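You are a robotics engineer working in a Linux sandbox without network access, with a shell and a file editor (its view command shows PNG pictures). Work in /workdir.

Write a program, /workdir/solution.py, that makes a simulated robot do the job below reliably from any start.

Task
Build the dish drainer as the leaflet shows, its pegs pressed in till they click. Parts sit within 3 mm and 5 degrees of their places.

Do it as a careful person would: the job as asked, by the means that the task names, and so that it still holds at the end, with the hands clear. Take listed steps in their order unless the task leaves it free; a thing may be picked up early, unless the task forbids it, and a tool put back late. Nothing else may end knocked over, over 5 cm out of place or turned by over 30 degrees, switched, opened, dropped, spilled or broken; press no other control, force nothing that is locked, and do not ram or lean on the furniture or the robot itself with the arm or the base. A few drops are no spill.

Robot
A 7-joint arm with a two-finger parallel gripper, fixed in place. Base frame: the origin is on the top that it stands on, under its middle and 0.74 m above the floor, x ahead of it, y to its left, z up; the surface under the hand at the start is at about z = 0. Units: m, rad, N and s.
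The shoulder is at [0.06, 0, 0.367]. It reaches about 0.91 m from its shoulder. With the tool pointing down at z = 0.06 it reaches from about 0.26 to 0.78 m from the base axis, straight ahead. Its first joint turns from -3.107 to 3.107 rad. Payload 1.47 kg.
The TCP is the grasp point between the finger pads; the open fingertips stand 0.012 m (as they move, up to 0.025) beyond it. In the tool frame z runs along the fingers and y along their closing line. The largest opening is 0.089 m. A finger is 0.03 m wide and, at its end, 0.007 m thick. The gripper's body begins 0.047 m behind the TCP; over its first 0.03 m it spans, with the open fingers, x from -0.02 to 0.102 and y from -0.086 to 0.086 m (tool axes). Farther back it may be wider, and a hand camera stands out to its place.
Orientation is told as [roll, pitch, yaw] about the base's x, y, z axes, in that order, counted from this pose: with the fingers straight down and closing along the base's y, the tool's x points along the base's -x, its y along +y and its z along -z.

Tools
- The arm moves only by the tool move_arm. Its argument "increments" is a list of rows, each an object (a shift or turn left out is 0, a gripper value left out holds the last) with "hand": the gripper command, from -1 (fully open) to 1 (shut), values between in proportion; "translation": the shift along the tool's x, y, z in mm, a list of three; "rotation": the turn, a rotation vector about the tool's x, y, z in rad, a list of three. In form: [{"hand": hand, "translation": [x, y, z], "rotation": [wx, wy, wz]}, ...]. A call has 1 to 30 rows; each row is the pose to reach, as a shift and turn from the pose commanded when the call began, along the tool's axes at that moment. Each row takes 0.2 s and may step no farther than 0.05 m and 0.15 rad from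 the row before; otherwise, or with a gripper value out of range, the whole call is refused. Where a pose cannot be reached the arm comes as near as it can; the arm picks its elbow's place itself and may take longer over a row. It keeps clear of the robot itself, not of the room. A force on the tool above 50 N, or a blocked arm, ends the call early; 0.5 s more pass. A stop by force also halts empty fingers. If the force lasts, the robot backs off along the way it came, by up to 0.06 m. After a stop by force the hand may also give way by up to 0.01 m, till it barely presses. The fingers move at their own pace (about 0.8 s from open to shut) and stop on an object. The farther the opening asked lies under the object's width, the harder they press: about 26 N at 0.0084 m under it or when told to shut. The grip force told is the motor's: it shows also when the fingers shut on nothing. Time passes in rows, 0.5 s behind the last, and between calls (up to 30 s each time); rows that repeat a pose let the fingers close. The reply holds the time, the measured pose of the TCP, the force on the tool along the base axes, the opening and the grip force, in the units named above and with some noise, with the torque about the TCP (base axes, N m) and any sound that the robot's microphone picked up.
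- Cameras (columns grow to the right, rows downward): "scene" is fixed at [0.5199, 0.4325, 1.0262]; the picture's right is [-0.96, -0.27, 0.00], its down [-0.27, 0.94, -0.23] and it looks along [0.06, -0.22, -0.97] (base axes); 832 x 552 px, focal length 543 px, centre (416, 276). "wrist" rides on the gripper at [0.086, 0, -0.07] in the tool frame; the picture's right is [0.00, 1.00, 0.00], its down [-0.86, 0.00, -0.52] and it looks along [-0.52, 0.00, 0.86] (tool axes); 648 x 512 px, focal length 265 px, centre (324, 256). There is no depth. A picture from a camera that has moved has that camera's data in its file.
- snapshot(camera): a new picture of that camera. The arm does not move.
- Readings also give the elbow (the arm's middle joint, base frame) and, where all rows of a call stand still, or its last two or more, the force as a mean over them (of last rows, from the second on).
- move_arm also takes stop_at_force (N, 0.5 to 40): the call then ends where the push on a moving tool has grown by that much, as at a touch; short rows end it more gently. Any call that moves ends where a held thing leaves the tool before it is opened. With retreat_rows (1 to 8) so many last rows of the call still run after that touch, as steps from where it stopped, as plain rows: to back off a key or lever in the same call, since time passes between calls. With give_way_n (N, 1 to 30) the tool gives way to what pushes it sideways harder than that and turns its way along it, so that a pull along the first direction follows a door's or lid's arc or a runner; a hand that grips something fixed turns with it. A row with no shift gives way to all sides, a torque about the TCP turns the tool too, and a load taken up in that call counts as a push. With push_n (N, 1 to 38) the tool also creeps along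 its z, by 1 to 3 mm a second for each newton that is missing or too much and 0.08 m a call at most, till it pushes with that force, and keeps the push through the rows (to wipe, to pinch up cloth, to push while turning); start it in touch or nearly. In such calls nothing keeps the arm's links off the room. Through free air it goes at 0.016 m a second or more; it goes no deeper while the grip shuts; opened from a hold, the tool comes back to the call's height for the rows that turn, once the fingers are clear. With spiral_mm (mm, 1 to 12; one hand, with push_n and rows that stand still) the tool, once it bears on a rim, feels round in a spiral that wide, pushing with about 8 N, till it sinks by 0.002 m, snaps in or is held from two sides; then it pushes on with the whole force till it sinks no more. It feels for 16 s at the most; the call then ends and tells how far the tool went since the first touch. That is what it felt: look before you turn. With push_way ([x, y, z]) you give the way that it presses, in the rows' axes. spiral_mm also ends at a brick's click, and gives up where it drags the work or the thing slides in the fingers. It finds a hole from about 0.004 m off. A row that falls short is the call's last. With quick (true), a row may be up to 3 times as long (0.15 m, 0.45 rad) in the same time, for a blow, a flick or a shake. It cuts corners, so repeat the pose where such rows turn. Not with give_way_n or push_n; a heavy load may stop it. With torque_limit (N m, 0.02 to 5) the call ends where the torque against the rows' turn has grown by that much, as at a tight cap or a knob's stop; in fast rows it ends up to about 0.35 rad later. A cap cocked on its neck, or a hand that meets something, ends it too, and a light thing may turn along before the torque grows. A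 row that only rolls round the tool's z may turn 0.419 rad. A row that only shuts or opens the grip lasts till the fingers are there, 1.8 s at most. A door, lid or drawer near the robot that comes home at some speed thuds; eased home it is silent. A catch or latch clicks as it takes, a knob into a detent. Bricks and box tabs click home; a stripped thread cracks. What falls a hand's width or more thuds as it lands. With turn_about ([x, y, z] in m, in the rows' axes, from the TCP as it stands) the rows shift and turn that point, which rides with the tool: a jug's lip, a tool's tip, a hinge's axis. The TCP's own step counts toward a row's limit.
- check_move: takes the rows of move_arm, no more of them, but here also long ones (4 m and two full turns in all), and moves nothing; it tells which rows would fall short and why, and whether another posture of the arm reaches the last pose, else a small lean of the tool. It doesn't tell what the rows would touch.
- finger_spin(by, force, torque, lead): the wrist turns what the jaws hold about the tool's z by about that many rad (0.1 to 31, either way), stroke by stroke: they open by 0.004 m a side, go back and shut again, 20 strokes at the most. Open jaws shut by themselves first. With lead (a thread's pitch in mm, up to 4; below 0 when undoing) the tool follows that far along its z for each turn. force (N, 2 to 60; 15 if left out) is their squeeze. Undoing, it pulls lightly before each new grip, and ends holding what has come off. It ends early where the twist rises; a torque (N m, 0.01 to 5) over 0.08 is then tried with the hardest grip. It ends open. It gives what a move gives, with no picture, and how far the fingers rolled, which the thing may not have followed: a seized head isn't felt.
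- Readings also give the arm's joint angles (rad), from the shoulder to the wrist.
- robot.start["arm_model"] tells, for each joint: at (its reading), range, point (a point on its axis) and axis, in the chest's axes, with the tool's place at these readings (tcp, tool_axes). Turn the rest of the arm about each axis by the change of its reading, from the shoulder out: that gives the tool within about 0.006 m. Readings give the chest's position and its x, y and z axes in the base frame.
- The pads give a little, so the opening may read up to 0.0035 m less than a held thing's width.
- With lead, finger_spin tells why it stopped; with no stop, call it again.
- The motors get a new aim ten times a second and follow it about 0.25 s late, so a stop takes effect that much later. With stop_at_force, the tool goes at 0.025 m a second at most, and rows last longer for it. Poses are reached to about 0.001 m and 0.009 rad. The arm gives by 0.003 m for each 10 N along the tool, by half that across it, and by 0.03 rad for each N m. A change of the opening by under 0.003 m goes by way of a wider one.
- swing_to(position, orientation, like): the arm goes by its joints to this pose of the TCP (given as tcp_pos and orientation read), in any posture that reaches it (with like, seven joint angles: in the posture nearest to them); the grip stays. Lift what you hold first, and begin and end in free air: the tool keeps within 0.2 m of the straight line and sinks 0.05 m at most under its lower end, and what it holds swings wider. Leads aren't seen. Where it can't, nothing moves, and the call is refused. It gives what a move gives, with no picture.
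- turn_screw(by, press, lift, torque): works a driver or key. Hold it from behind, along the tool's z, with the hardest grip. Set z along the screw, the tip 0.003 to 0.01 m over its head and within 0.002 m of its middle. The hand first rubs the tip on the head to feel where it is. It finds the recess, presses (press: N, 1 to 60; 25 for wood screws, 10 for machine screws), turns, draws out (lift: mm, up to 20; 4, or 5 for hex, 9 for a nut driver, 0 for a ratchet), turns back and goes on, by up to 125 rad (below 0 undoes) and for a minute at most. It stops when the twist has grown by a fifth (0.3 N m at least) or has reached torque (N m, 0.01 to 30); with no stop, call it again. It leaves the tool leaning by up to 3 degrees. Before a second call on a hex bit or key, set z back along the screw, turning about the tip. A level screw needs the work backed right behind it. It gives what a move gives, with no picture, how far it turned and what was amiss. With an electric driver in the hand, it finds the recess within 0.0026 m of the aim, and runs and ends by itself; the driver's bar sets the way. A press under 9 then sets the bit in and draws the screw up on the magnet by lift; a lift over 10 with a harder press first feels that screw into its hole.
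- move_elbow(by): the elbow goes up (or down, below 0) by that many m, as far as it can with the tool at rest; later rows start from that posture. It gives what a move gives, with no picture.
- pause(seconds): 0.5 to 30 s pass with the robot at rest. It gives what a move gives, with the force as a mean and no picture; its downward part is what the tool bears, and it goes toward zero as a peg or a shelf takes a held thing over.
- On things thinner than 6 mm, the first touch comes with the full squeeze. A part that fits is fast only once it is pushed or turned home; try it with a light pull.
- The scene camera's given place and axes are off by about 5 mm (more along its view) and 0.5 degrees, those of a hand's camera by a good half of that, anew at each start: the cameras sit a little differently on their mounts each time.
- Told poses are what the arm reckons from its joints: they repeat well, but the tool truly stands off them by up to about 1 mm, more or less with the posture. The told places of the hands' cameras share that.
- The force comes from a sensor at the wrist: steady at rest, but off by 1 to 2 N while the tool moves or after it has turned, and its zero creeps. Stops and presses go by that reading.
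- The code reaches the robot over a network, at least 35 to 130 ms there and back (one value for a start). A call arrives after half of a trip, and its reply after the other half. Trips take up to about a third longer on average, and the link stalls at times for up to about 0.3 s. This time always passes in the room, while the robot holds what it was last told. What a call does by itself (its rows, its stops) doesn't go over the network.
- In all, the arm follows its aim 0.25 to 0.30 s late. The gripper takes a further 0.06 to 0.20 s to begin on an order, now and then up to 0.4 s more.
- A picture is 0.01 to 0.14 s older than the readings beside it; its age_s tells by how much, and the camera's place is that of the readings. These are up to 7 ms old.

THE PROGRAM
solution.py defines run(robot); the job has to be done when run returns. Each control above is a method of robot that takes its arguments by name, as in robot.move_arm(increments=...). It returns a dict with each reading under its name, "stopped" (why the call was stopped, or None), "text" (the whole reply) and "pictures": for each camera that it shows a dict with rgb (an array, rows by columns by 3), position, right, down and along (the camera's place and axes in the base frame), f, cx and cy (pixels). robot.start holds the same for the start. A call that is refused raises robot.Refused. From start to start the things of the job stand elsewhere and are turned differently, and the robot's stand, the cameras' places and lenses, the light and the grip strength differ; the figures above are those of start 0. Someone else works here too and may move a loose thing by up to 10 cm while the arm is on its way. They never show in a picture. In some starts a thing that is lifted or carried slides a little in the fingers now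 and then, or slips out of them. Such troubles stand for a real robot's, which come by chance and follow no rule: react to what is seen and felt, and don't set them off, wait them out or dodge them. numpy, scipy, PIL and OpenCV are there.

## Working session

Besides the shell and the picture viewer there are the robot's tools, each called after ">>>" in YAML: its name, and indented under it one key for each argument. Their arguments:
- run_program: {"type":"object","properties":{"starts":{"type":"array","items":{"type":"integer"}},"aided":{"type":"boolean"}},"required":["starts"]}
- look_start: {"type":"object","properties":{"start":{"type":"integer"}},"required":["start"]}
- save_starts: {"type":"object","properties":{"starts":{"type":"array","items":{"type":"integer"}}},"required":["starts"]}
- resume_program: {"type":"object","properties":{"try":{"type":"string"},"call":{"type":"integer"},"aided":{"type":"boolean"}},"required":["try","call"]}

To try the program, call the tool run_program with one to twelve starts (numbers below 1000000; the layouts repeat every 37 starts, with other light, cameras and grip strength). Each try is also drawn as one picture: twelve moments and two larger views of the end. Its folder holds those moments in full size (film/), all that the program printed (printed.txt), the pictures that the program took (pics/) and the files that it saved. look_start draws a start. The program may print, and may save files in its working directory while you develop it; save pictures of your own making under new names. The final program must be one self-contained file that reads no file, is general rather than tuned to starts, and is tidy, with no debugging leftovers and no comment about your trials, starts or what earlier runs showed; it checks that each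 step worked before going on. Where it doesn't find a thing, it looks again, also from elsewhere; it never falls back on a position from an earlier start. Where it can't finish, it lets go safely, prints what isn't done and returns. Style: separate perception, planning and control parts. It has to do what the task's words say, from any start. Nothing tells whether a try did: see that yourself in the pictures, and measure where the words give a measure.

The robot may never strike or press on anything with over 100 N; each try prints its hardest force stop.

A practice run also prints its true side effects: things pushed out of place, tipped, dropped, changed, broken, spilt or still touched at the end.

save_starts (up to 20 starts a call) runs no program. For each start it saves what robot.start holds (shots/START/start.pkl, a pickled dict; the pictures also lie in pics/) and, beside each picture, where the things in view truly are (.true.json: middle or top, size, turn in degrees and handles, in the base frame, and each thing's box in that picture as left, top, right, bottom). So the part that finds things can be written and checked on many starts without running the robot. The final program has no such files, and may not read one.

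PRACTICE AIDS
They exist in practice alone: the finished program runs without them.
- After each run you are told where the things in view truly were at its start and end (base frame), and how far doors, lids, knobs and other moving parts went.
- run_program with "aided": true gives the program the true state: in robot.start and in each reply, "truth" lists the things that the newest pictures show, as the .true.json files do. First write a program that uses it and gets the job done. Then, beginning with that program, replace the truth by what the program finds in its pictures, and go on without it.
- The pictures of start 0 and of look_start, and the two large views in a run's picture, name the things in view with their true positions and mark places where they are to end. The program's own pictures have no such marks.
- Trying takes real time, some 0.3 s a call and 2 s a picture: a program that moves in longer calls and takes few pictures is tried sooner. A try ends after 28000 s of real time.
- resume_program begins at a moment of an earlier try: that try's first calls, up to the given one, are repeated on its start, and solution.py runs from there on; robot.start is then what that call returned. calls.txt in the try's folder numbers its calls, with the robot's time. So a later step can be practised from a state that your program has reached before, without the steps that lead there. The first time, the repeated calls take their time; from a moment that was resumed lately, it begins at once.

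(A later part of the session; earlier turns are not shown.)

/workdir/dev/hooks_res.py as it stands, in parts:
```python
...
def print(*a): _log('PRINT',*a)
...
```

View /workdir/runs/041_start2015/film.png

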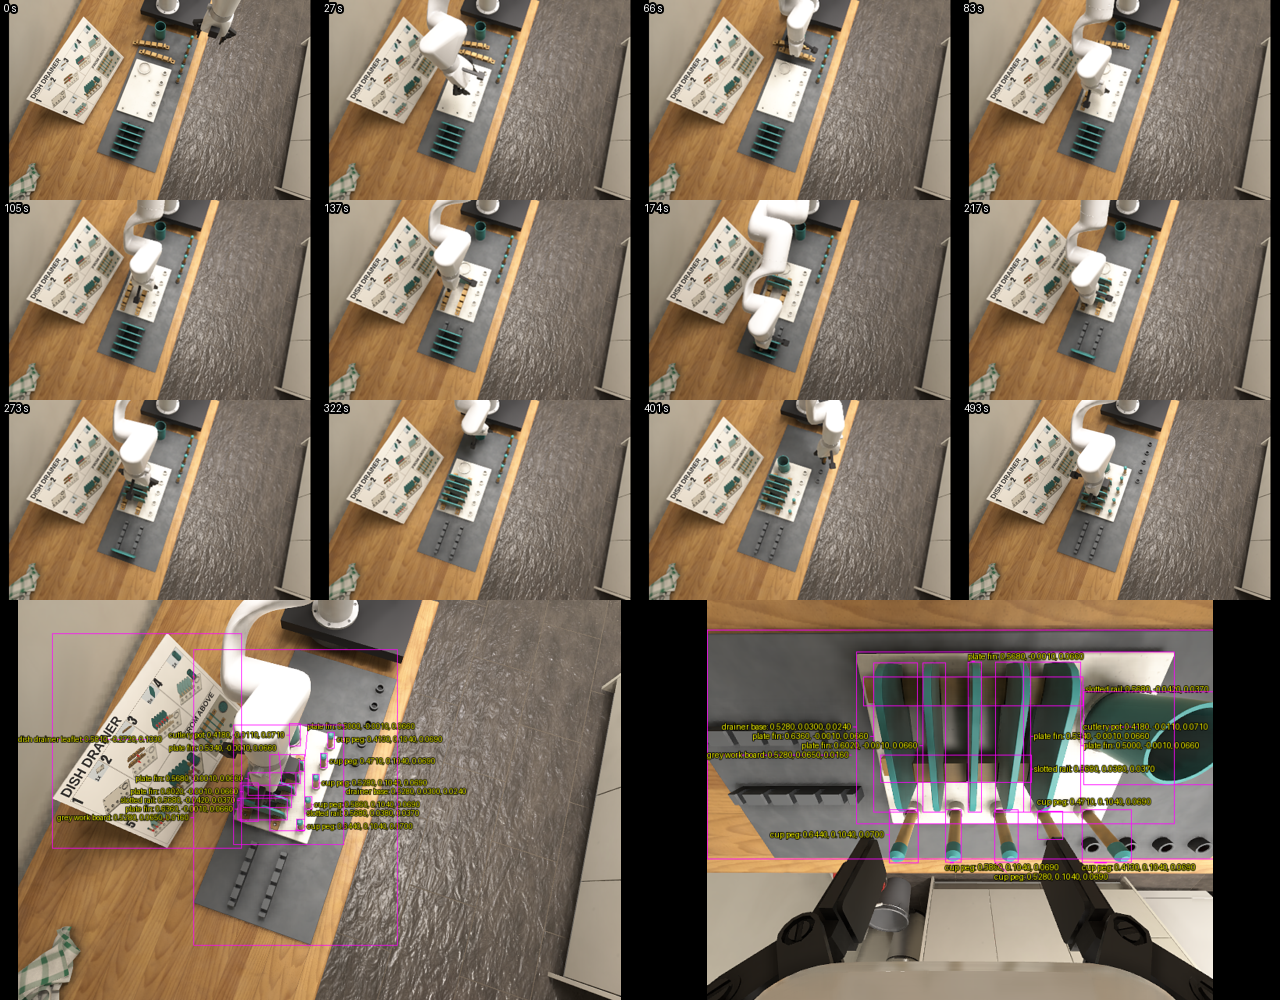

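View /workdir/runs/041_start2011/film.png

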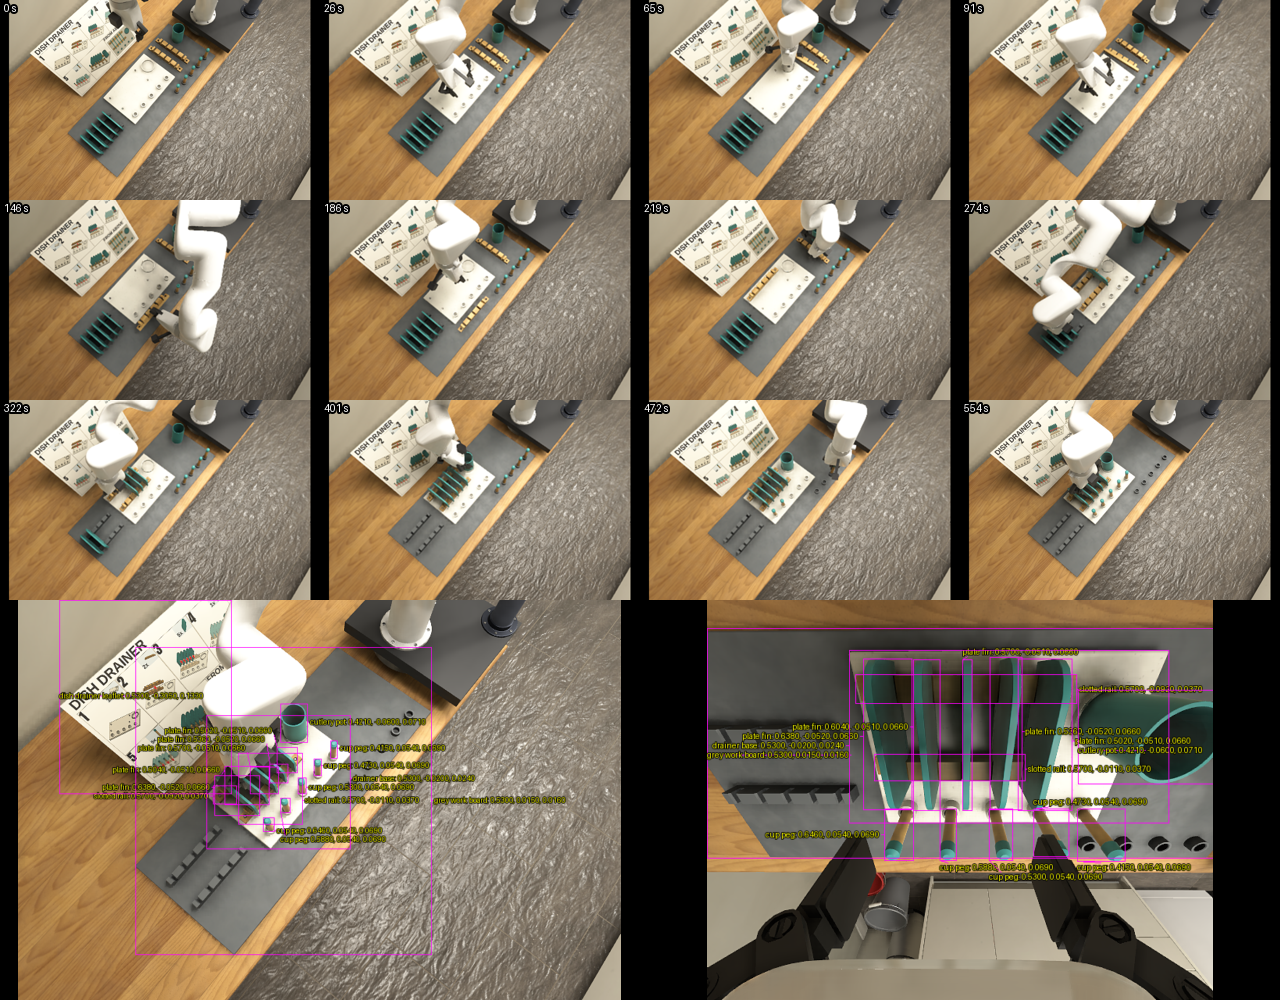

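```bash
cd /workdir; sed -n 1590,2055p solution.py
```

```text
        A call ends early when the held part shifts; if the pads still have it, the rest follows in another.
        """
        self._call(self.robot.move_arm, increments=self._rows(poses), **options)
        self.sent, text = self.command, self.reply["text"]
        done = not self.reply["stopped"] and "out of reach" not in text
        shifted_in_hand = "left the tool" in text
        if shifted_in_hand:
            self._call(self.robot.move_arm, increments=self._rows([self.aim] * 2))
        if "on the row's line" in text:
            way = unit(poses[-1][:3, 3] - self.aim[:3, 3])
            self.aim = shifted(self.aim, way * (way @ (self.pose[:3, 3] - self.aim[:3, 3])))
            self.aim = self.aim if self.lag < 2.5 * MM else self.pose
        else:
            self.aim = poses[-1] if done and "push_n" not in options else self.pose
        if self.part:
            self.part.pose = self.pose @ inverse(self.hold)
            if self.opening < self.grasp.width - min(3.5 * MM, self.grasp.width / 3):
                name, self.part = self.part.shape.name, None
                raise Trouble(f"the {name} slipped out of the fingers")
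            if shifted_in_hand:
                nearest = np.argmin([np.abs(pose - self.aim).max() for pose in poses])
                return self._send(poses[nearest:], **options)
        return done

    def note_grip(self):
        self.hold = inverse(self.part.pose) @ self.pose

    def set_opening(self, opening):
        self.command = float(np.clip(1 - 2 * opening / FULL_OPENING, -1, 1))

    def renew_squeeze(self):
        """Fingers that closed further on a part hold it less hard; a new order with the next move tightens them again."""
        self.set_opening(1.8 * MM)

    def follow(self, poses):
        """Goes through free air along poses that lie one row apart."""
        for first in range(0, len(poses), 30):
            batch = poses[first:first + 30]
            if self._send(batch) and self.lag > 1.2 * MM:
                self._send(batch[-1:])
            if self.reply["stopped"] or np.linalg.norm(self.pose[:3, 3] - batch[-1][:3, 3]) > 7 * MM:
                raise Trouble("the arm fell short of its aim")

    def line(self, start, end, step=0.04):
        return self.kinematics.between(start, end, step, 0.13)

    def move(self, pose, step=0.04):
        self.follow(self.line(self.aim, pose, step))

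    def settle(self, pose):
        """Goes a short way, and takes out what the first move leaves over."""
        self.move(pose, step=0.01)
        miss = (pose[:3, 3] - self.pose[:3, 3]) * [1, 1, 0]
        if np.linalg.norm(miss) > 0.7 * MM:
            self.move(shifted(self.aim, miss))

    def feel_along(self, poses, force, slack=3 * MM):
        """Goes slowly, as far as the tool can without pushing harder; tells whether it went all the way."""
        done = all(self._send(poses[first:first + 30], stop_at_force=force) for first in range(0, len(poses), 30))
        return done and self.lag < slack

    def feel(self, shift, force, slack=3 * MM):
        return self.feel_along(self.kinematics.between(self.aim, shifted(self.aim, shift), 0.005, 0.03), force, slack)

    def relax(self):
        """Stops pushing or pulling on whatever holds the tool back."""
        self._send([self.pose])

    def feel_round(self, force, radius):
        """Bears down and feels round in a spiral for the way in."""
        self._send([self.aim] * 8, push_n=force, push_way=(-self.aim[2, :3]).tolist(), spiral_mm=radius / MM)

    def draw_along(self, poses, force):
        """Goes through poses while bearing down."""
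        self._send(poses[:1] * 2 + poses + poses[-1:] * 2, push_n=force, push_way=(-self.aim[2, :3]).tolist())

    def close(self, part, grasp, hold, opening=0.0):
        self.set_opening(opening)
        self._send([self.aim])
        if not grasp.width - 3 * MM < self.opening < max(grasp.width, grasp.first_touch) + 3.5 * MM:
            raise Trouble(f"the fingers didn't close on the {part.shape.name}")
        self.part, self.grasp, self.hold = part, grasp, hold

    def open(self, opening):
        self.part = None
        self.set_opening(opening)
        self._send([self.aim])

    def swing(self, pose):
        """Goes to a pose in free air by the joints, which puts the elbow up."""
        joints = self.kinematics.solve([pose])[0][0]
        orientation = Rotation.from_matrix(pose[:3, :3] @ FINGERS_DOWN).as_euler("xyz")
        self._call(self.robot.swing_to, position=pose[:3, 3].tolist(), orientation=orientation.tolist(), like=joints.tolist())
        self.aim = pose
        if self.reply["stopped"] or np.linalg.norm(self.pose[:3, 3] - pose[:3, 3]) > 7 * MM:
            self.aim = self.pose
            raise Trouble("the arm was stopped on its way")

    def look(self, mount):
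        """A picture of the wrist camera, taken once the tool is at rest."""
        if self.lag > 1.2 * MM:
            self._send([self.aim])
        picture = self.robot.snapshot(camera="wrist")["pictures"]["wrist"]
        return View(picture, self.pose, self.opening, mount)


class Observer:
    """Takes the camera to where it sees the work, and keeps the scene up to date."""

    SAFE_HEIGHT = 0.38
    FIRST_LOOKS = [(0.58, 0.05), (0.45, 0.25), (0.45, -0.2), (0.42, 0.0), (0.68, 0.2), (0.66, -0.2)]
    # Viewpoints: the tool's offset from the base in m, its yaw, and its lean about x and y in degrees.
    SURVEY = [((0.22, 0.02, 0.19), 180, (0, -14)), ((0.21, 0.03, 0.17), 90, (0, -8)), ((0.0, -0.01, 0.17), 90, (-26, 0)),
              ((-0.17, 0.02, 0.22), 90, (0, 0)), ((-0.19, 0.03, 0.22), 180, (0, 0)), ((-0.17, 0.11, 0.22), 270, (0, 0)),
              ((0.02, 0.05, 0.17), 270, (26, 0)), ((0.02, 0.0, 0.18), 180, (0, 0))]
    WIDER_SURVEY = [((0.2, 0.14, 0.2), 180, (0, -10)), ((0.18, 0.16, 0.2), 270, (0, -6)), ((-0.03, 0.2, 0.2), 180, (0, 0)),
                    ((-0.22, 0.22, 0.22), 200, (0, 0)), ((-0.2, -0.06, 0.3), 160, (0, 0)), ((0.18, -0.05, 0.28), 120, (0, -8))]
    INSPECTION = [((-0.04, 0.06, 0.17), 270, (0, 0)), ((0.06, 0.02, 0.17), 180, (0, 0)), ((0.05, 0.0, 0.17), 90, (0, 0))]

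    def __init__(self, arm, scene, planner):
        self.arm, self.scene, self.planner = arm, scene, planner
        self.calibrated = False

    def look(self):
        return self.arm.look(self.scene.mount)

    def go_to(self, goal):
        """Takes the empty hand to a pose."""
        arm = self.arm
        over_start, over_goal = self.planner.swing_route(arm.aim, arm.reply["joint angles"], goal, arm.widest)
        if np.abs(over_start - arm.aim).max() > 2 * MM or arm.orders_pending:
            arm.move(over_start)
        arm.swing(over_goal)
        if np.abs(over_goal - goal).max() > 2 * MM:
            arm.move(goal)

    def look_from(self, viewpoints):
        views = []
        self.arm.set_opening(FULL_OPENING)
        for offset, yaw, lean in viewpoints:
            pose = tool_pose(self.scene.base.middle + offset, yaw * DEG, np.array([*lean, 0]) * DEG)
            self.go_to(self.planner.kinematics.within_reach(pose))
            views.append(self.look())
        return views

    def find_base(self):
        """Looks down from high above till the base shows."""
        arm, within_reach = self.arm, self.planner.kinematics.within_reach
        arm.move(shifted(arm.aim, max(0, self.SAFE_HEIGHT - arm.aim[2, 3]) * Z))
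        for place in self.FIRST_LOOKS:
            arm.swing(within_reach(tool_pose((*place, self.SAFE_HEIGHT - 0.04), math.pi)))
            view = self.look()
            self.scene.base = self.scene.search_base([view])
            if self.scene.base:
                return view
        raise Trouble("the base can't be found")

    def follow_board(self, views, held=None):
        if not self.scene.follow_board(views, held):
            raise Trouble("the base can't be made out")

    def survey(self):
        """Finds the base and all parts, with more pictures from further out if some are missing."""
        scene = self.scene
        if self.calibrated:
            views = self.look_from(self.SURVEY)
            self.follow_board(views)
        else:
            views = [self.find_base()] + self.look_from(self.SURVEY)
            self.calibrated = scene.calibrate(views)
            if not self.calibrated:
                raise Trouble("the base can't be measured")
        scene.find_parts(views, scene.recheck(views, Scene.CLEAR))
        if any(map(scene.missing, STEPS)):
            scene.find_parts(views + self.look_from(self.WIDER_SURVEY), least=Scene.LIKELY)
        scene.note_holders()

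    def inspect(self):
        views = self.look_from(self.INSPECTION)
        self.follow_board(views)
        self.scene.recheck(views, Scene.LIKELY)

    def check_seated(self, part, seat):
        """Looks at a part that was just let go, from beside it."""
        arm, scene = self.arm, self.scene
        aside = arm.aim[:3, 1] * [0.05, 0.05, 0] * np.sign(arm.aim[0, 1] + arm.aim[1, 1])
        self.go_to(self.planner.kinematics.within_reach(shifted(arm.aim, aside + 0.015 * Z)))
        views = [self.look()]
        self.follow_board(views)
        if not scene.confirm(part, views, freedom((0.7, 0.7, 2.5), 1.2)) or not scene.sits_in(part, seat):
            raise Trouble(f"the {part.shape.name} doesn't look seated")

    def check_before_taking(self, part):
        if not self.scene.confirm(part, [self.look()], freedom((2, 2, 0.7), (0.7, 0.7, 1.5))):
            raise Trouble(f"the {part.shape.name} is not where it was")

    def check_in_hand(self):
        """Finds how the held part has slid or turned between the pads, and where the base now is."""
        arm, scene, part = self.arm, self.scene, self.arm.part
        view = self.look()
        refit_held(part, view, scene.others(part), scene.random)
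        arm.note_grip()
        self.follow_board([view], part)


class Handler:
    """Takes a part, carries it and puts it in."""

    LIFT = 28 * MM

    def __init__(self, arm, scene, planner, observer):
        self.arm, self.scene, self.planner, self.observer = arm, scene, planner, observer
        self.origin = None

    def line_up(self, plan):
        """Hovers over the part and looks at it from there; tells whether the plan still holds."""
        self.arm.set_opening(plan.grasp.opening)
        self.observer.go_to(backed_off(plan.part.pose @ plan.grasp.entry, plan.grasp.depth + Planner.HOVER))
        self.observer.check_before_taking(plan.part)
        return self.planner.can_take(plan)

    def reach_in(self, part, grasp):
        """Brings the open fingers round the part; where they meet the ground, leaves them room to close."""
        arm, target = self.arm, part.pose @ grasp.entry
        arm.move(backed_off(target, grasp.depth + 6 * MM), step=0.01)
        free = arm.feel(target[:3, 3] - arm.pose[:3, 3], 8)
        if np.linalg.norm(target[:3, 3] - arm.pose[:3, 3]) > 3.5 * MM:
            raise Trouble(f"the fingers were held up on their way to the {part.shape.name}")
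        sinking = (fingertip_reach(grasp.width) - fingertip_reach(grasp.opening)) * -target[2, 2]
        if grasp.skims and free:
            arm.feel(-(sinking + 3.5 * MM) * Z, 4)
        if grasp.skims or not free:
            arm.move(shifted(arm.aim, (sinking + 0.5 * MM) * Z))

    def tip_up(self, fin, grasp):
        """Raises the near edge of a lying fin on the lower finger, till the pads can square it up."""
        poses = tipping_path(fin, grasp, self.arm.aim)
        if poses and not self.arm.feel_along(poses, 6):
            raise Trouble("the fin can't be tipped up")

    def ease_out(self, fin, grasp, hold):
        """Askew pads would wedge a fin in its slot, so they pinch lightly and shut as it comes free; tells whether it did.

        Once free, the fin swings out as the pads square it up. The hand draws back by as much, which keeps it over the comb.
        """
        arm, eased, freed = self.arm, 9 * MM, 24 * MM
        swing = ((arm.pose @ inverse(hold))[:3, 3] - fin.pose[:3, 3]) * [1, 1, 0]
        arm.close(fin, grasp, hold, max(grasp.first_touch - 3.2 * MM, grasp.width + 0.5 * MM))
        free = shifted(arm.aim, freed * Z)
        if not arm.feel(eased * Z, 8, slack=eased):
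            return False
        arm.set_opening(0)
        poses = arm.line(arm.aim, free, 0.005) + arm.line(free, shifted(free, (self.LIFT - freed) * Z - 1.2 * swing), 0.005)
        lifted = arm.feel_along(poses, 14) or arm.opening < grasp.width + 1 * MM
        arm.renew_squeeze()
        return lifted

    def take(self, part, grasp):
        """Grips the part and lifts it clear."""
        arm, target = self.arm, part.pose @ grasp.entry
        self.origin = part.pose
        self.planner.shunned.append(target)
        self.reach_in(part, grasp)
        off = inverse(target) @ arm.pose
        hold = grasp.hold @ frame(off[:3, 3] * [1, 0, 1], turn(rotvec_of(off[:3, :3]) * Y))
        askew = part.shape is FIN and abs(grasp.cant) > 6 * DEG
        if askew and part.pose[2, 2] > 0.99:
            lifted = self.ease_out(part, grasp, hold)
        else:
            if askew:
                self.tip_up(part, grasp)
            arm.close(part, grasp, hold)
            lifted = arm.feel(self.LIFT * Z, 12)
        if not lifted:
            arm.relax()
            arm.open(grasp.opening)
            raise Trouble(f"the {part.shape.name} is stuck")
        self.planner.shunned.pop()

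    def carry(self, pose):
        """Takes the held part to a pose."""
        arm, tool = self.arm, pose @ self.arm.hold
        route = self.planner.carry_route(arm.aim, tool, arm.opening, arm.part, arm.hold)
        arm.follow(arm.line(arm.aim, route[0], 0.02) + route[1:] + arm.line(route[-1], tool, 0.02))

    def drag(self, plan):
        """Presses on a part with the shut fingertips and draws it along."""
        arm, before = self.arm, plan.part.middle
        arm.set_opening(0)
        self.observer.go_to(shifted(plan.poses[0], 0.03 * Z))
        self.observer.check_before_taking(plan.part)
        arm.settle(shifted(plan.poses[0], plan.part.middle - before + 0.012 * Z))
        if arm.feel(-0.02 * Z, 3):
            raise Trouble(f"the fingertips didn't meet the {plan.part.shape.name}")
        arm.draw_along([shifted(arm.aim, pose[:3, 3] - plan.poses[0][:3, 3]) for pose in plan.poses], 4)
        arm.move(shifted(arm.aim, 0.03 * Z), step=0.015)
        plan.part.pose = shifted(plan.part.pose, (arm.pose[:3, 3] - plan.poses[0][:3, 3]) * [1, 1, 0])

    def over_seat(self, plan, height):
        return shifted(nearest_twin(plan.part.shape, self.scene.seat_pose(plan.seat), plan.goal), height * Z)

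    def height(self, plan):
        return plan.part.pose[2, 3] - self.over_seat(plan, 0)[2, 3]

    def push(self, plan, beyond, force):
        """Pushes the held part down. The arm gives sideways under load, which must not tilt a peg."""
        miss = (self.over_seat(plan, 0) @ self.arm.hold - self.arm.pose)[:3, 3] * [1, 1, 0]
        upright = np.clip(1.4 * miss, -2.5 * MM, 2.5 * MM) if plan.part.shape is PEG else 0
        self.arm.feel(upright - (self.height(plan) + beyond) * Z, force)

    def insert(self, plan, search):
        """Lines the held part up over its seat and feels it in; tells whether it went in."""
        arm, entry = self.arm, plan.seat.entry
        self.carry(self.over_seat(plan, entry + Planner.CARRY_GAP))
        self.observer.check_in_hand()
        arm.settle(self.over_seat(plan, max(self.height(plan), entry + 4 * MM)) @ arm.hold)
        arm.clicked = False
        if self.height(plan) > 1.5 * MM:
            arm.feel(-(self.height(plan) + 1 * MM) * Z, 8)
        if self.height(plan) > 1.5 * MM:
            self.push(plan, 1 * MM, 13)
        if search and abs(self.height(plan) - entry) < 5 * MM:
            arm.feel_round(10, 3.5 * MM)
        if self.height(plan) > entry - 5 * MM:
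            return False
        if plan.part.shape is PEG and not arm.clicked:
            self.push(plan, 5 * MM, 20)
        return True

    def put_in(self, plan):
        for attempt in range(4):
            if self.insert(plan, search=attempt > 0):
                return
            self.arm.feel((plan.seat.entry + 8 * MM) * Z, 20)
        raise Trouble(f"the {plan.part.shape.name} doesn't go in")

    def set_down(self, pose):
        """Lowers the held part to a pose, till it touches."""
        self.carry(shifted(pose, 0.028 * Z))
        self.arm.feel(-0.032 * Z, 4)

    def let_go(self):
        arm, grasp = self.arm, self.arm.grasp
        if arm.reply["ft_force"][2] > 4:
            arm.move(shifted(arm.pose, 0.5 * MM * Z))
        arm.open(grasp.release)
        arm.move(backed_off(arm.aim, grasp.depth + Planner.HOVER), step=0.015)

    def press_home(self, peg, seat):
        """Presses on a peg's cap with the shut fingertips till it clicks."""
        arm = self.arm
        top = apply(self.scene.seat_pose(seat), Z * (PEG.bounds[0, 1, 2] + fingertip_reach(0)))
        touch = tool_pose(top, math.pi)
        arm.set_opening(0)
        self.observer.go_to(shifted(touch, 0.03 * Z))
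        arm.settle(shifted(touch, 0.014 * Z))
        arm.feel(-0.024 * Z, 24)
        arm.move(shifted(touch, 0.04 * Z), step=0.02)
        peg.pose = self.scene.seat_pose(seat)

    def carry_out(self, plan):
        """Takes the part to its seat or stopover and lets it go there."""
        self.take(plan.part, plan.grasp)
        if plan.seat.entry:
            self.put_in(plan)
        else:
            self.set_down(self.over_seat(plan, 0))
        self.let_go()
        plan.part.pose = self.over_seat(plan, 0)
        if plan.part.shape is PEG and plan.seat in SEATS and not self.arm.clicked:
            self.press_home(plan.part, plan.seat)

    def put_back(self):
        """Sets the held part down where it came from, or failing that where it is."""
        arm = self.arm
        place = self.planner.place_to_put_back(arm.part, arm.grasp, arm.hold, self.origin)
        with contextlib.suppress(Trouble):
            if place is not None:
                return self.set_down(place)
        if arm.part:
            arm.feel(-max(arm.part.skin()[:, 2].min() - self.scene.table, MM) * Z, 4)

    def back_away(self):
        """Puts a held part back and draws the open hand clear."""
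        arm = self.arm
        if arm.part:
            self.put_back()
        arm.open(min(FULL_OPENING, max(arm.opening + 10 * MM, arm.grasp.release if arm.grasp else 0)))
        arm.feel(-0.045 * arm.aim[:3, 2], 20)


class Builder:
    """Goes through the steps of the leaflet, and looks afresh whenever something goes amiss."""

    PATIENCE = 12

    def __init__(self, robot):
        kinematics = Kinematics(robot.start)
        self.arm, self.scene = Arm(robot, kinematics), Scene()
        self.planner = Planner(kinematics, self.scene)
        self.observer = Observer(self.arm, self.scene, self.planner)
        self.handler = Handler(self.arm, self.scene, self.planner, self.observer)

    def left_to_do(self):
        """How many of each part are not yet seated, in the leaflet's order. Rails that bear fins are in place."""
        left = {shape: len(self.scene.open_seats(shape)) for shape in STEPS} if self.scene.base else dict(STEPS)
        if left[FIN] < STEPS[FIN]:
            left[RAIL] = 0
        return {shape: count for shape, count in left.items() if count}

    def seat_one(self, shape):
        """Seats one more part, or takes it a stage nearer to that."""
        scene = self.scene
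        if shape is PEG:
            for peg, seat in itertools.product(scene.loose_parts(PEG), scene.open_seats(PEG)):
                if scene.sits_in(peg, seat, 9 * MM):
                    self.handler.press_home(peg, seat)
                    return self.observer.check_seated(peg, seat)
        for _ in range(3):
            plan = self.planner.next_plan(shape)
            if isinstance(plan, Drag):
                self.handler.drag(plan)
                return self.observer.survey()
            if self.handler.line_up(plan):
                break
        else:
            raise Trouble(f"no grip on the {shape.name} stays within reach")
        self.handler.carry_out(plan)
        if plan.seat in SEATS:
            self.observer.check_seated(plan.part, plan.seat)
        else:
            self.observer.survey()

    def build(self):
        """Works till the drainer stands and has been looked over, or till it makes no more headway."""
        fewest, idle, surveyed = math.inf, 0, False
        while idle < self.PATIENCE:
            try:
                if not surveyed:
                    self.observer.survey()
                    surveyed = True
                if self.left_to_do():
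                    self.seat_one(next(iter(self.left_to_do())))
                if not self.left_to_do():
                    self.observer.inspect()
                    if not self.left_to_do():
                        return
                    surveyed = False
            except Trouble as trouble:
                print(f"Looking again: {trouble}.")
                surveyed = False
                with contextlib.suppress(Trouble):
                    self.handler.back_away()
            left = sum(self.left_to_do().values())
            fewest, idle = min(fewest, left), 0 if left < fewest else idle + 1


def run(robot):
    builder = Builder(robot)
    builder.build()
    left = builder.left_to_do()
    if left:
        print("Not done, still to be seated: " + ", ".join(f"{count} x {shape.name}" for shape, count in left.items()) + ".")
    else:
        print("The drainer is built.")
```

```bash
cd /workdir/runs/041_start2015; awk '$2>185 && $2<300' calls.txt | awk '{printf "%s:%s:%s  ", $1,$2,$4} END{print ""}'; ls pics | tr '\n' ' '; ls film; cat /workdir/dev/hooks.py
```

```text
109:185.8:move_arm  110:186.7:move_arm  111:187.6:move_arm  112:188.7:move_arm  113:189.9:move_arm  114:190.9:move_arm  115:192.1:swing_to  116:192.2:snapshot  117:195.2:move_arm  118:197.0:swing_to  119:198.7:move_arm  120:198.8:snapshot  121:200.1:move_arm  122:203.0:move_arm  123:204.5:move_arm  124:206.3:move_arm  125:208.4:move_arm  126:211.7:move_arm  127:211.8:snapshot  128:212.9:move_arm  129:215.7:move_arm  130:217.3:move_arm  131:218.6:move_arm  132:219.6:move_arm  133:220.7:swing_to  134:220.8:snapshot  135:224.7:move_arm  136:226.2:swing_to  137:227.3:move_arm  138:227.4:snapshot  139:228.7:move_arm  140:231.0:move_arm  141:232.2:move_arm  142:233.9:move_arm  143:235.9:move_arm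  144:236.8:move_arm  145:238.5:move_arm  146:239.6:move_arm  147:242.0:move_arm  148:244.3:move_arm  149:245.2:move_arm  150:247.8:swing_to  151:247.9:snapshot  152:250.8:swing_to  153:251.6:move_arm  154:251.7:snapshot  155:253.7:swing_to  156:253.8:snapshot  157:255.0:move_arm  158:255.9:move_arm  159:258.3:swing_to  160:258.4:snapshot  161:261.4:swing_to  162:261.5:snapshot  163:264.0:swing_to  164:264.1:snapshot  165:266.9:swing_to  166:268.0:move_arm  167:268.1:snapshot  168:270.0:move_arm  169:273.2:swing_to  170:273.3:snapshot  171:283.3:move_arm  172:285.9:swing_to  173:287.1:move_arm  174:287.2:snapshot  175:288.9:move_arm  176:290.8:move_arm  177:292.2:move_arm  178:293.9:move_arm  179:296.4:move_arm  180:299.5:move_arm  181:299.6:snapshot  
000_scene.json 000_scene.png 000_wrist.json 000_wrist.png 003_wrist.json 003_wrist.png 007_wrist.json 007_wrist.png 011_wrist.json 011_wrist.png 013_wrist.json 013_wrist.png 016_wrist.json 016_wrist.png 019_wrist.json 019_wrist.png 021_wrist.json 021_wrist.png 025_wrist.json 025_wrist.png 029_wrist.json 029_wrist.png 034_wrist.json 034_wrist.png 043_wrist.json 043_wrist.png 052_wrist.json 052_wrist.png 057_wrist.json 057_wrist.png 066_wrist.json 066_wrist.png 074_wrist.json 074_wrist.png 078_wrist.json 078_wrist.png 085_wrist.json 085_wrist.png 095_wrist.json 095_wrist.png 100_wrist.json 100_wrist.png 108_wrist.json 108_wrist.png 116_wrist.json 116_wrist.png 122_wrist.json 122_wrist.png 130_wrist.json 130_wrist.png 140_wrist.json 140_wrist.png 145_wrist.json 145_wrist.png 153_wrist.json 153_wrist.png 161_wrist.json 161_wrist.png 165_wrist.json 165_wrist.png 180_wrist.json 180_wrist.png 183_wrist.json 183_wrist.png 185_wrist.json 185_wrist.png 190_wrist.json 190_wrist.png 192_wrist.json 192_wrist.png 194_wrist.json 194_wrist.png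 197_wrist.json 197_wrist.png 201_wrist.json 201_wrist.png 205_wrist.json 205_wrist.png 213_wrist.json 213_wrist.png 221_wrist.json 221_wrist.png 225_wrist.json 225_wrist.png 232_wrist.json 232_wrist.png 239_wrist.json 239_wrist.png 244_wrist.json 244_wrist.png 250_wrist.json 250_wrist.png 260_wrist.json 260_wrist.png 264_wrist.json 264_wrist.png 271_wrist.json 271_wrist.png 282_wrist.json 282_wrist.png 286_wrist.json 286_wrist.png 294_wrist.json 294_wrist.png 305_wrist.json 305_wrist.png 309_wrist.json 309_wrist.png 315_wrist.json 315_wrist.png 327_wrist.json 327_wrist.png 331_wrist.json 331_wrist.png 337_wrist.json 337_wrist.png 349_wrist.json 349_wrist.png 352_wrist.json 352_wrist.png 354_wrist.json 354_wrist.png 356_wrist.json 356_wrist.png 00_0s.png
01_27s.png
02_66s.png
03_83s.png
04_105s.png
05_137s.png
06_174s.png
07_217s.png
08_273s.png
09_322s.png
10_401s.png
11_493s.png
# ---------------------------------------------------------------- development hooks
import sys as _sys, time as _time, pickle as _pickle, traceback as _tb, builtins as _bi
_L=open('log.txt','w'); _T0=_time.process_time(); _S={'truth':[],'n':0,'t':0,'calls':0}
_NM={'rail':'slotted rail','fin':'plate fin','pot':'cutlery pot','peg':'cup peg','base':'drainer base'}
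def _log(*a): _bi.print('%5.1f c%d cpu%3.0f'%(_S['t'],_S['calls'],_time.process_time()-_T0),*a,file=_L,flush=True)
def print(*a): _log('PRINT',*a)
def _p(T): return '%s %s'%(np.round(T[:3,3]*1000,1).tolist(),np.round(rotvec_of(T[:3,:3])/DEG,1).tolist())
def _err(b):
    c=[t for t in _S['truth'] if t['name']==_NM.get(b.shape.name)]
    if not c: return ''
    t=min(c,key=lambda t:np.linalg.norm(b.middle-t['centre']))
    return 'err %s tilt %.1f/%s'%(np.round((b.middle-t['centre'])*1000,1).tolist(),math.degrees(math.acos(min(1,b.pose[2,2]))),t['tilt'])
class _Robot:
    def __init__(s,r): s.r=r; s.start=r.start; s.Refused=r.Refused
    def __getattr__(s,n):
        def f(**k):
            r=getattr(s.r,n)(**k); _S['calls']+=1
            if r.get('truth'): _S['truth']=r['truth']
            if 't' in r and r['t'] is not None: _S['t']=r['t']
            if n=='snapshot': _S['n']+=1; _S['pic']=r['pictures']
            elif n!='check_move':
                ex=[l.replace('the force on the tool changed by as much as was asked','FORCE').split('; the commanded')[0][:150] for l in r['text'].split('\n') if not l.startswith(('t:','tcp_pos','orient','ft_','wrist_t','width','gripper_f','joint','elbow','chest','mean')) and l]
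                _log('   .',n[:5],len(k.get('increments',[])),{a:b for a,b in k.items() if a in('stop_at_force','push_n','spiral_mm','give_way_n')} or '',r['tcp_pos'],'F',r['ft_force'],'w',r['width'],r['gripper_force'],'q3',r['joint angles'][2],*ex)
            return r
        return f
_views=[]; _RAW=open('raw.bin','wb')
def _stash(a): o=_RAW.tell(); _RAW.write(np.ascontiguousarray(a,np.uint8).tobytes()); _RAW.flush(); return (o,a.shape)
def _wrap(owner,name,after,before=None):
    f=owner[name] if isinstance(owner,dict) else getattr(owner,name)
    def g(*a,**k):
        if before: before(*a,**k)
        r=f(*a,**k)
        if after: after(r,*a,**k)
        return r
    if isinstance(owner,dict): owner[name]=g
    else: setattr(owner,name,g)
def _onlook(v,arm,m):
    v.n=len(_views); _views.append(dict(pic=dict(_S['pic']['wrist'],rgb=_stash(_S['pic']['wrist']['rgb'])),tool=v.tool,w=arm.opening,truth=_S['truth'],call=_S['calls']))
_wrap(Arm,'look',_onlook)
_events=[]
def _state(sc): return dict(mount=sc.mount.error,bodies=[(b.shape.name,b.pose) for b in sc.others() if b is not None])
def _pre_refit(b,views,others,*a,**k): _S['pre']=b.pose
def _onrefit(r,b,views,others,leeway,*a,**k):
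    d=inverse(_S['pre'])@b.pose
    if _sys._getframe(2).f_code.co_name in('refit_held','<listcomp>') or (b.shape is BASE and _S.get('lastbase')==_S['calls']): return
    if b.shape is BASE: _S['lastbase']=_S['calls']
    _events.append(('refit',[v.n for v in views],b.shape.name,_S['pre'],b.pose,[(o.shape.name,o.pose) for o in others],views[0].mount.error,leeway))
    _log('REFIT e%d'%(len(_events)-1),_sys._getframe(3).f_code.co_name,b.shape.name,'%.2f'%r,'d',np.round((b.middle-apply(_S['pre'],b.shape.middle))*1000,1).tolist(),np.round(rotvec_of(d[:3,:3])/DEG,1).tolist(),_err(b))
_wrap(globals(),'refit',_onrefit,_pre_refit)
_wrap(Scene,'calibrate',lambda r,s,*a:_log('CALIB',r,_p(s.base.pose),'mount',_p(s.mount.error)))
def _onfind(r,s,views,*a,**k):
    _events.append(('find',[v.n for v in views],_state(s)))
    _log('FOUND e%d'%(len(_events)-1),{sh.name:s.missing(sh) for sh in STEPS if s.missing(sh)})
    key=[(id(b),b.pose.tobytes()) for b in s.parts]
    if key!=_S.get('key'):
        al={(t['name'],tuple(t['centre'])):t for v in views for t in _views[v.n]['truth']}; keep=_S['truth']; _S['truth']=list(al.values())
        for b in s.parts: _log('     ',b.shape.name,'%.2f'%likeness(b,views,s.others(b)),np.round(b.middle*1000).tolist(),_err(b))
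        _S['truth']=keep
    _S['key']=key
_wrap(Scene,'find_parts',_onfind)
def _onplan(r,pl,shape):
    if isinstance(r,Drag): return _log('PLAN e%d DRAG'%(len(_events)-1),r.part.shape.name,np.round(r.part.middle*1000).tolist(),_p(r.poses[0]),'to',np.round(r.poses[-1][:3,3]*1000).tolist())
    part=r.part; g=r.grasp; yl=lambda T:(lambda y,l:(round(y/DEG),np.round(l[:2]/DEG).tolist()))(*pl.kinematics.yaw_and_lean(T))
    _log('PLAN e%d'%(len(_events)-1),part.shape.name,np.round(part.middle*1000).tolist(),'hold',np.round(g.hold[:3,3]*1000).tolist(),'depth %.0f cant %.0f open %.0f'%(g.depth/MM,g.cant/DEG,g.opening/MM),'pick',yl(part.pose@g.entry),'place',yl(r.goal@g.hold),'' if r.seat in SEATS else 'STOPOVER %s'%_p(r.seat.pose))
_wrap(Planner,'next_plan',_onplan,lambda pl,shape:_events.append(('plan',_state(pl.scene))))
def _oninspect(r,b):
    out=[]
    for s in SEATS:
        for p in b.scene.parts:
            if b.scene.sits_in(p,s,0.02,0.3):
                o,a=misfit(p,b.scene.seat_pose(s)); out.append('%s%s/%.1f'%(p.shape.name,np.round(o*1000,1).tolist(),a/DEG))
    _log('INSPECT',*out)
_wrap(Observer,'inspect',_oninspect)
_wrap(Handler,'insert',lambda r,b,p,*a,**k:_log('INSERT',r,p.part.shape.name,np.round(misfit(p.part,b.scene.seat_pose(p.seat))[0]*1000,1).tolist(),'clicked' if b.arm.clicked else ''))
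def _onhand(r,part,view,others,*a):
    _events.append(('refit',[view.n],part.shape.name,_S['preh'],part.pose,[(o.shape.name,o.pose) for o in others],view.mount.error,None))
    _log('HELD e%d'%(len(_events)-1),part.shape.name,'%.2f'%likeness(part,[view],others),'d',np.round((part.middle-apply(_S['preh'],part.shape.middle))*1000,1).tolist(),_err(part))
_wrap(globals(),'refit_held',_onhand,lambda part,*a:_S.update(preh=part.pose))
_wrap(Scene,'follow_board',lambda r,s,*a:(not r or np.linalg.norm(s.base.middle-_S['preb'])>0.002) and _log('BOARD',r,np.round((s.base.middle-_S['preb'])*1000,1).tolist(),_err(s.base)),lambda s,*a:_S.update(preb=s.base.middle))
def _onobs(v,o):
    if o.scene.base is None: return
    for t in _S['truth']:
        c=[b for b in o.scene.others() if _NM.get(b.shape.name)==t['name']]
        if c and t['name']!='drainer base' and not o.arm.part:
            d=min(np.linalg.norm(b.middle-t['centre']) for b in c); k=(t['name'],tuple(t['centre']))
            if d>0.009 and k not in _S: _S[k]=1; _log('TRUTH elsewhere',t['name'],t['centre'],t['yaw'],t['tilt'])
_wrap(Observer,'look',_onobs)
def _onsend(r,arm,poses,**k):
    _L.seek(_L.tell()-1); _L.write(' lag %s\n'%np.round((arm.pose-arm.aim)[:3,3]*1000,1).tolist())
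_wrap(Arm,'_send',_onsend)
_wrap(Arm,'swing',_onsend)
_run=run
def run(robot):
    try: _run(_Robot(robot))
    except Exception: _log(_tb.format_exc()); _bi.print(_tb.format_exc()[-600:])
    finally: _log('END'); _pickle.dump((_views,_events,{k:v for k,v in robot.start.items() if k!='pictures'}),open('dump.pkl','wb'))
```

```bash
cd /workdir; cat > solution.py <<'E'
def run(robot):
    print(robot.start["text"])
E
```

```text
(no output)
```

>>> resume_program:
  try: "041_start2015"
  call: 142

```text
start 2015: the program ran to its end; ended at 234 s after 0 calls; force stops 0; side effects: rack fin0 is still touched; picture: runs/042_start2015/film.png
truly, at the start (base frame, m): slotted rail middle [0.33, 0.03, 0.022], turned -90.0 degrees; slotted rail middle [0.273, -0.024, 0.022], turned 100.0 degrees; plate fin middle [0.87, 0.045, 0.048], turned -180.0 degrees; plate fin middle [0.836, 0.045, 0.048], turned -180.0 degrees; plate fin middle [0.802, 0.045, 0.048], turned -180.0 degrees; plate fin middle [0.768, 0.045, 0.048], turned -180.0 degrees; plate fin middle [0.734, 0.045, 0.048], turned -180.0 degrees; cutlery pot middle [0.198, 0.005, 0.056], turned -180.0 degrees; cup peg middle [0.43, 0.182, 0.054], turned -180.0 degrees; cup peg middle [0.372, 0.182, 0.054], turned -180.0 degrees; cup peg middle [0.314, 0.182, 0.054], turned -180.0 degrees; cup peg middle [0.256, 0.182, 0.054], turned -180.0 degrees; cup peg middle [0.198, 0.182, 0.054], turned -180.0 degrees; grey work board middle [0.53, 0.065, 0.016], turned -180.0 degrees; drainer base middle [0.53, 0.03, 0.024], turned -180.0 degrees
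truly, at the end (base frame, m): slotted rail middle [0.57, -0.042, 0.037], turned -180.0 degrees; slotted rail middle [0.57, 0.039, 0.037], turned 0.0 degrees; plate fin middle [0.868, 0.045, 0.051], turned -180.0 degrees; plate fin middle [0.604, -0.001, 0.066], turned -180.0 degrees; plate fin middle [0.57, -0.001, 0.066], turned -180.0 degrees; plate fin middle [0.536, -0.001, 0.066], turned -180.0 degrees; plate fin middle [0.502, -0.001, 0.066], turned 180.0 degrees; cutlery pot middle [0.198, 0.005, 0.056], turned -180.0 degrees; cup peg middle [0.43, 0.182, 0.054], turned -180.0 degrees; cup peg middle [0.372, 0.182, 0.054], turned -180.0 degrees; cup peg middle [0.314, 0.182, 0.054], turned -180.0 degrees; cup peg middle [0.256, 0.182, 0.054], turned -180.0 degrees; cup peg middle [0.198, 0.182, 0.054], turned -180.0 degrees; grey work board middle [0.53, 0.065, 0.016], turned -180.0 degrees; drainer base middle [0.53, 0.03, 0.024], turned -180.0 degrees; dish drainer leaflet middle [0.581, -0.272, 0.133], turned 171.0 degrees
t: 233.9
tcp_pos: [0.8609, 0.0445, 0.0863]
orientation: [0.44, -0.001, -1.571]
ft_force: [-3.9, 0.2, -1.9]
wrist_torque: [-0.02, 0.27, -0.01]
width: 0.0147
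gripper_force: 8.0
joint angles: [0.059, 1.311, 0.0, 0.813, -0.051, 0.579, -1.477]
elbow: [0.3558, 0.0181, 0.392]
joints allow a turn about the tool's z of: [4.887, -1.745]
chest position: [0.0002, 0.0002, 0.367]
chest axes: [[1.0, 0.0, -0.0001], [0.0, 1.0, 0.0], [0.0001, 0.0, 1.0]]
```

>>> resume_program:
  try: "041_start2015"
  call: 143

```text
start 2015: the program ran to its end; ended at 236 s after 0 calls; force stops 0; side effects: rack fin0 is still touched; picture: runs/043_start2015/film.png
truly, at the start (base frame, m): slotted rail middle [0.33, 0.03, 0.022], turned -90.0 degrees; slotted rail middle [0.273, -0.024, 0.022], turned 100.0 degrees; plate fin middle [0.87, 0.045, 0.048], turned -180.0 degrees; plate fin middle [0.836, 0.045, 0.048], turned -180.0 degrees; plate fin middle [0.802, 0.045, 0.048], turned -180.0 degrees; plate fin middle [0.768, 0.045, 0.048], turned -180.0 degrees; plate fin middle [0.734, 0.045, 0.048], turned -180.0 degrees; cutlery pot middle [0.198, 0.005, 0.056], turned -180.0 degrees; cup peg middle [0.43, 0.182, 0.054], turned -180.0 degrees; cup peg middle [0.372, 0.182, 0.054], turned -180.0 degrees; cup peg middle [0.314, 0.182, 0.054], turned -180.0 degrees; cup peg middle [0.256, 0.182, 0.054], turned -180.0 degrees; cup peg middle [0.198, 0.182, 0.054], turned -180.0 degrees; grey work board middle [0.53, 0.065, 0.016], turned -180.0 degrees; drainer base middle [0.53, 0.03, 0.024], turned -180.0 degrees
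truly, at the end (base frame, m): slotted rail middle [0.568, -0.042, 0.037], turned 180.0 degrees; slotted rail middle [0.567, 0.038, 0.037], turned 0.0 degrees; plate fin middle [0.863, 0.045, 0.052], turned 180.0 degrees; plate fin middle [0.602, -0.001, 0.066], turned -180.0 degrees; plate fin middle [0.568, -0.001, 0.066], turned -180.0 degrees; plate fin middle [0.534, -0.001, 0.066], turned -180.0 degrees; plate fin middle [0.5, -0.001, 0.066], turned 180.0 degrees; cutlery pot middle [0.196, 0.005, 0.056], turned 180.0 degrees; cup peg middle [0.428, 0.182, 0.054], turned 180.0 degrees; cup peg middle [0.37, 0.182, 0.054], turned 180.0 degrees; cup peg middle [0.312, 0.182, 0.054], turned 180.0 degrees; cup peg middle [0.254, 0.182, 0.054], turned 180.0 degrees; cup peg middle [0.196, 0.182, 0.054], turned 180.0 degrees; grey work board middle [0.528, 0.065, 0.016], turned 180.0 degrees; drainer base middle [0.528, 0.03, 0.024], turned 180.0 degrees; dish drainer leaflet middle [0.581, -0.272, 0.133], turned 171.0 degrees
t: 235.9
tcp_pos: [0.8535, 0.0439, 0.088]
orientation: [0.403, 0.002, -1.571]
ft_force: [-4.5, -0.8, -3.3]
wrist_torque: [0.1, 0.57, -0.08]
width: 0.0112
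gripper_force: 24.6
joint angles: [0.054, 1.286, 0.009, 0.836, -0.051, 0.618, -1.478]
elbow: [0.3548, 0.0171, 0.399]
joints allow a turn about the tool's z of: [4.887, -1.745]
chest position: [0.0002, 0.0002, 0.367]
chest axes: [[1.0, 0.0, -0.0001], [0.0, 1.0, 0.0], [0.0001, 0.0, 1.0]]
stopped in row 7: the force on the tool changed by as much as was asked; the commanded pose now lies on the row's line, as far along as the tool got
```

```bash
cd /workdir; cp /tmp/final_b.py solution.py; md5sum solution.py; cmp solution.py runs/041_start2015/solution.py && echo same; grep -n -i "trial\|earlier\|start [0-9]\|practice\|tuned\|debug" solution.py; grep -n "Refused" solution.py
```

```text
e65fc596dde4fd3d85db1794d1a3bbbe  solution.py
same
794:    trials = [Body(body.shape, body.pose)] + [guesses.body(i) for i in range(len(guesses.places))]
796:    for trial in trials:
797:        fit(trial, views, others, leeway, 5)
798:        scores.append(likeness(trial, views, others))
799:    best = int(np.argmax(scores + np.eye(len(trials))[0] * 0.05))
800:    body.pose = trials[best].pose
813:        trials = [Body(part.shape, shifted(part.pose, slide * downward)) for slide in possible_slides(part, view.tool, downward)]
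814:        scores = [refit(trial, [view], others, freedom((2, 0.6, 3), (0.8, 4, 0.8), axes) * widening, random) for trial in trials]
816:            best = np.argmax(scores - np.array([np.linalg.norm(trial.middle - part.middle) for trial in trials]) / 0.4)
817:            part.pose = nearest_twin(part.shape, trials[best].pose, part.pose)
831:    closing, trial = view.tool[:3, 1], Body(FIN, fin.pose)
834:        fit(trial, [view], others, freedom((1.5, 0.6, 15), (1.5, 0.5, 0.5), axes), 4)
835:    return max(0.0, (trial.middle - fin.middle) @ downward - 3 * MM)
1002:            trials = rivals(part)
1003:            for trial in trials:
1004:                fit(trial, views, known, self.LOOSE, 4)
1005:            trials = [part] + [trial for trial in trials if not self.is_sunk(trial)]
1006:            scores = [likeness(trial, views, known) for trial in trials]
1007:            best = np.argmax([score + 0.06 * trial.pose[2, 2] + 0.02 * (trial is part) for score, trial in zip(scores, trials)])
1008:            part.pose, score = trials[best].pose, scores[best]
1578:        except self.robot.Refused as refusal:
```

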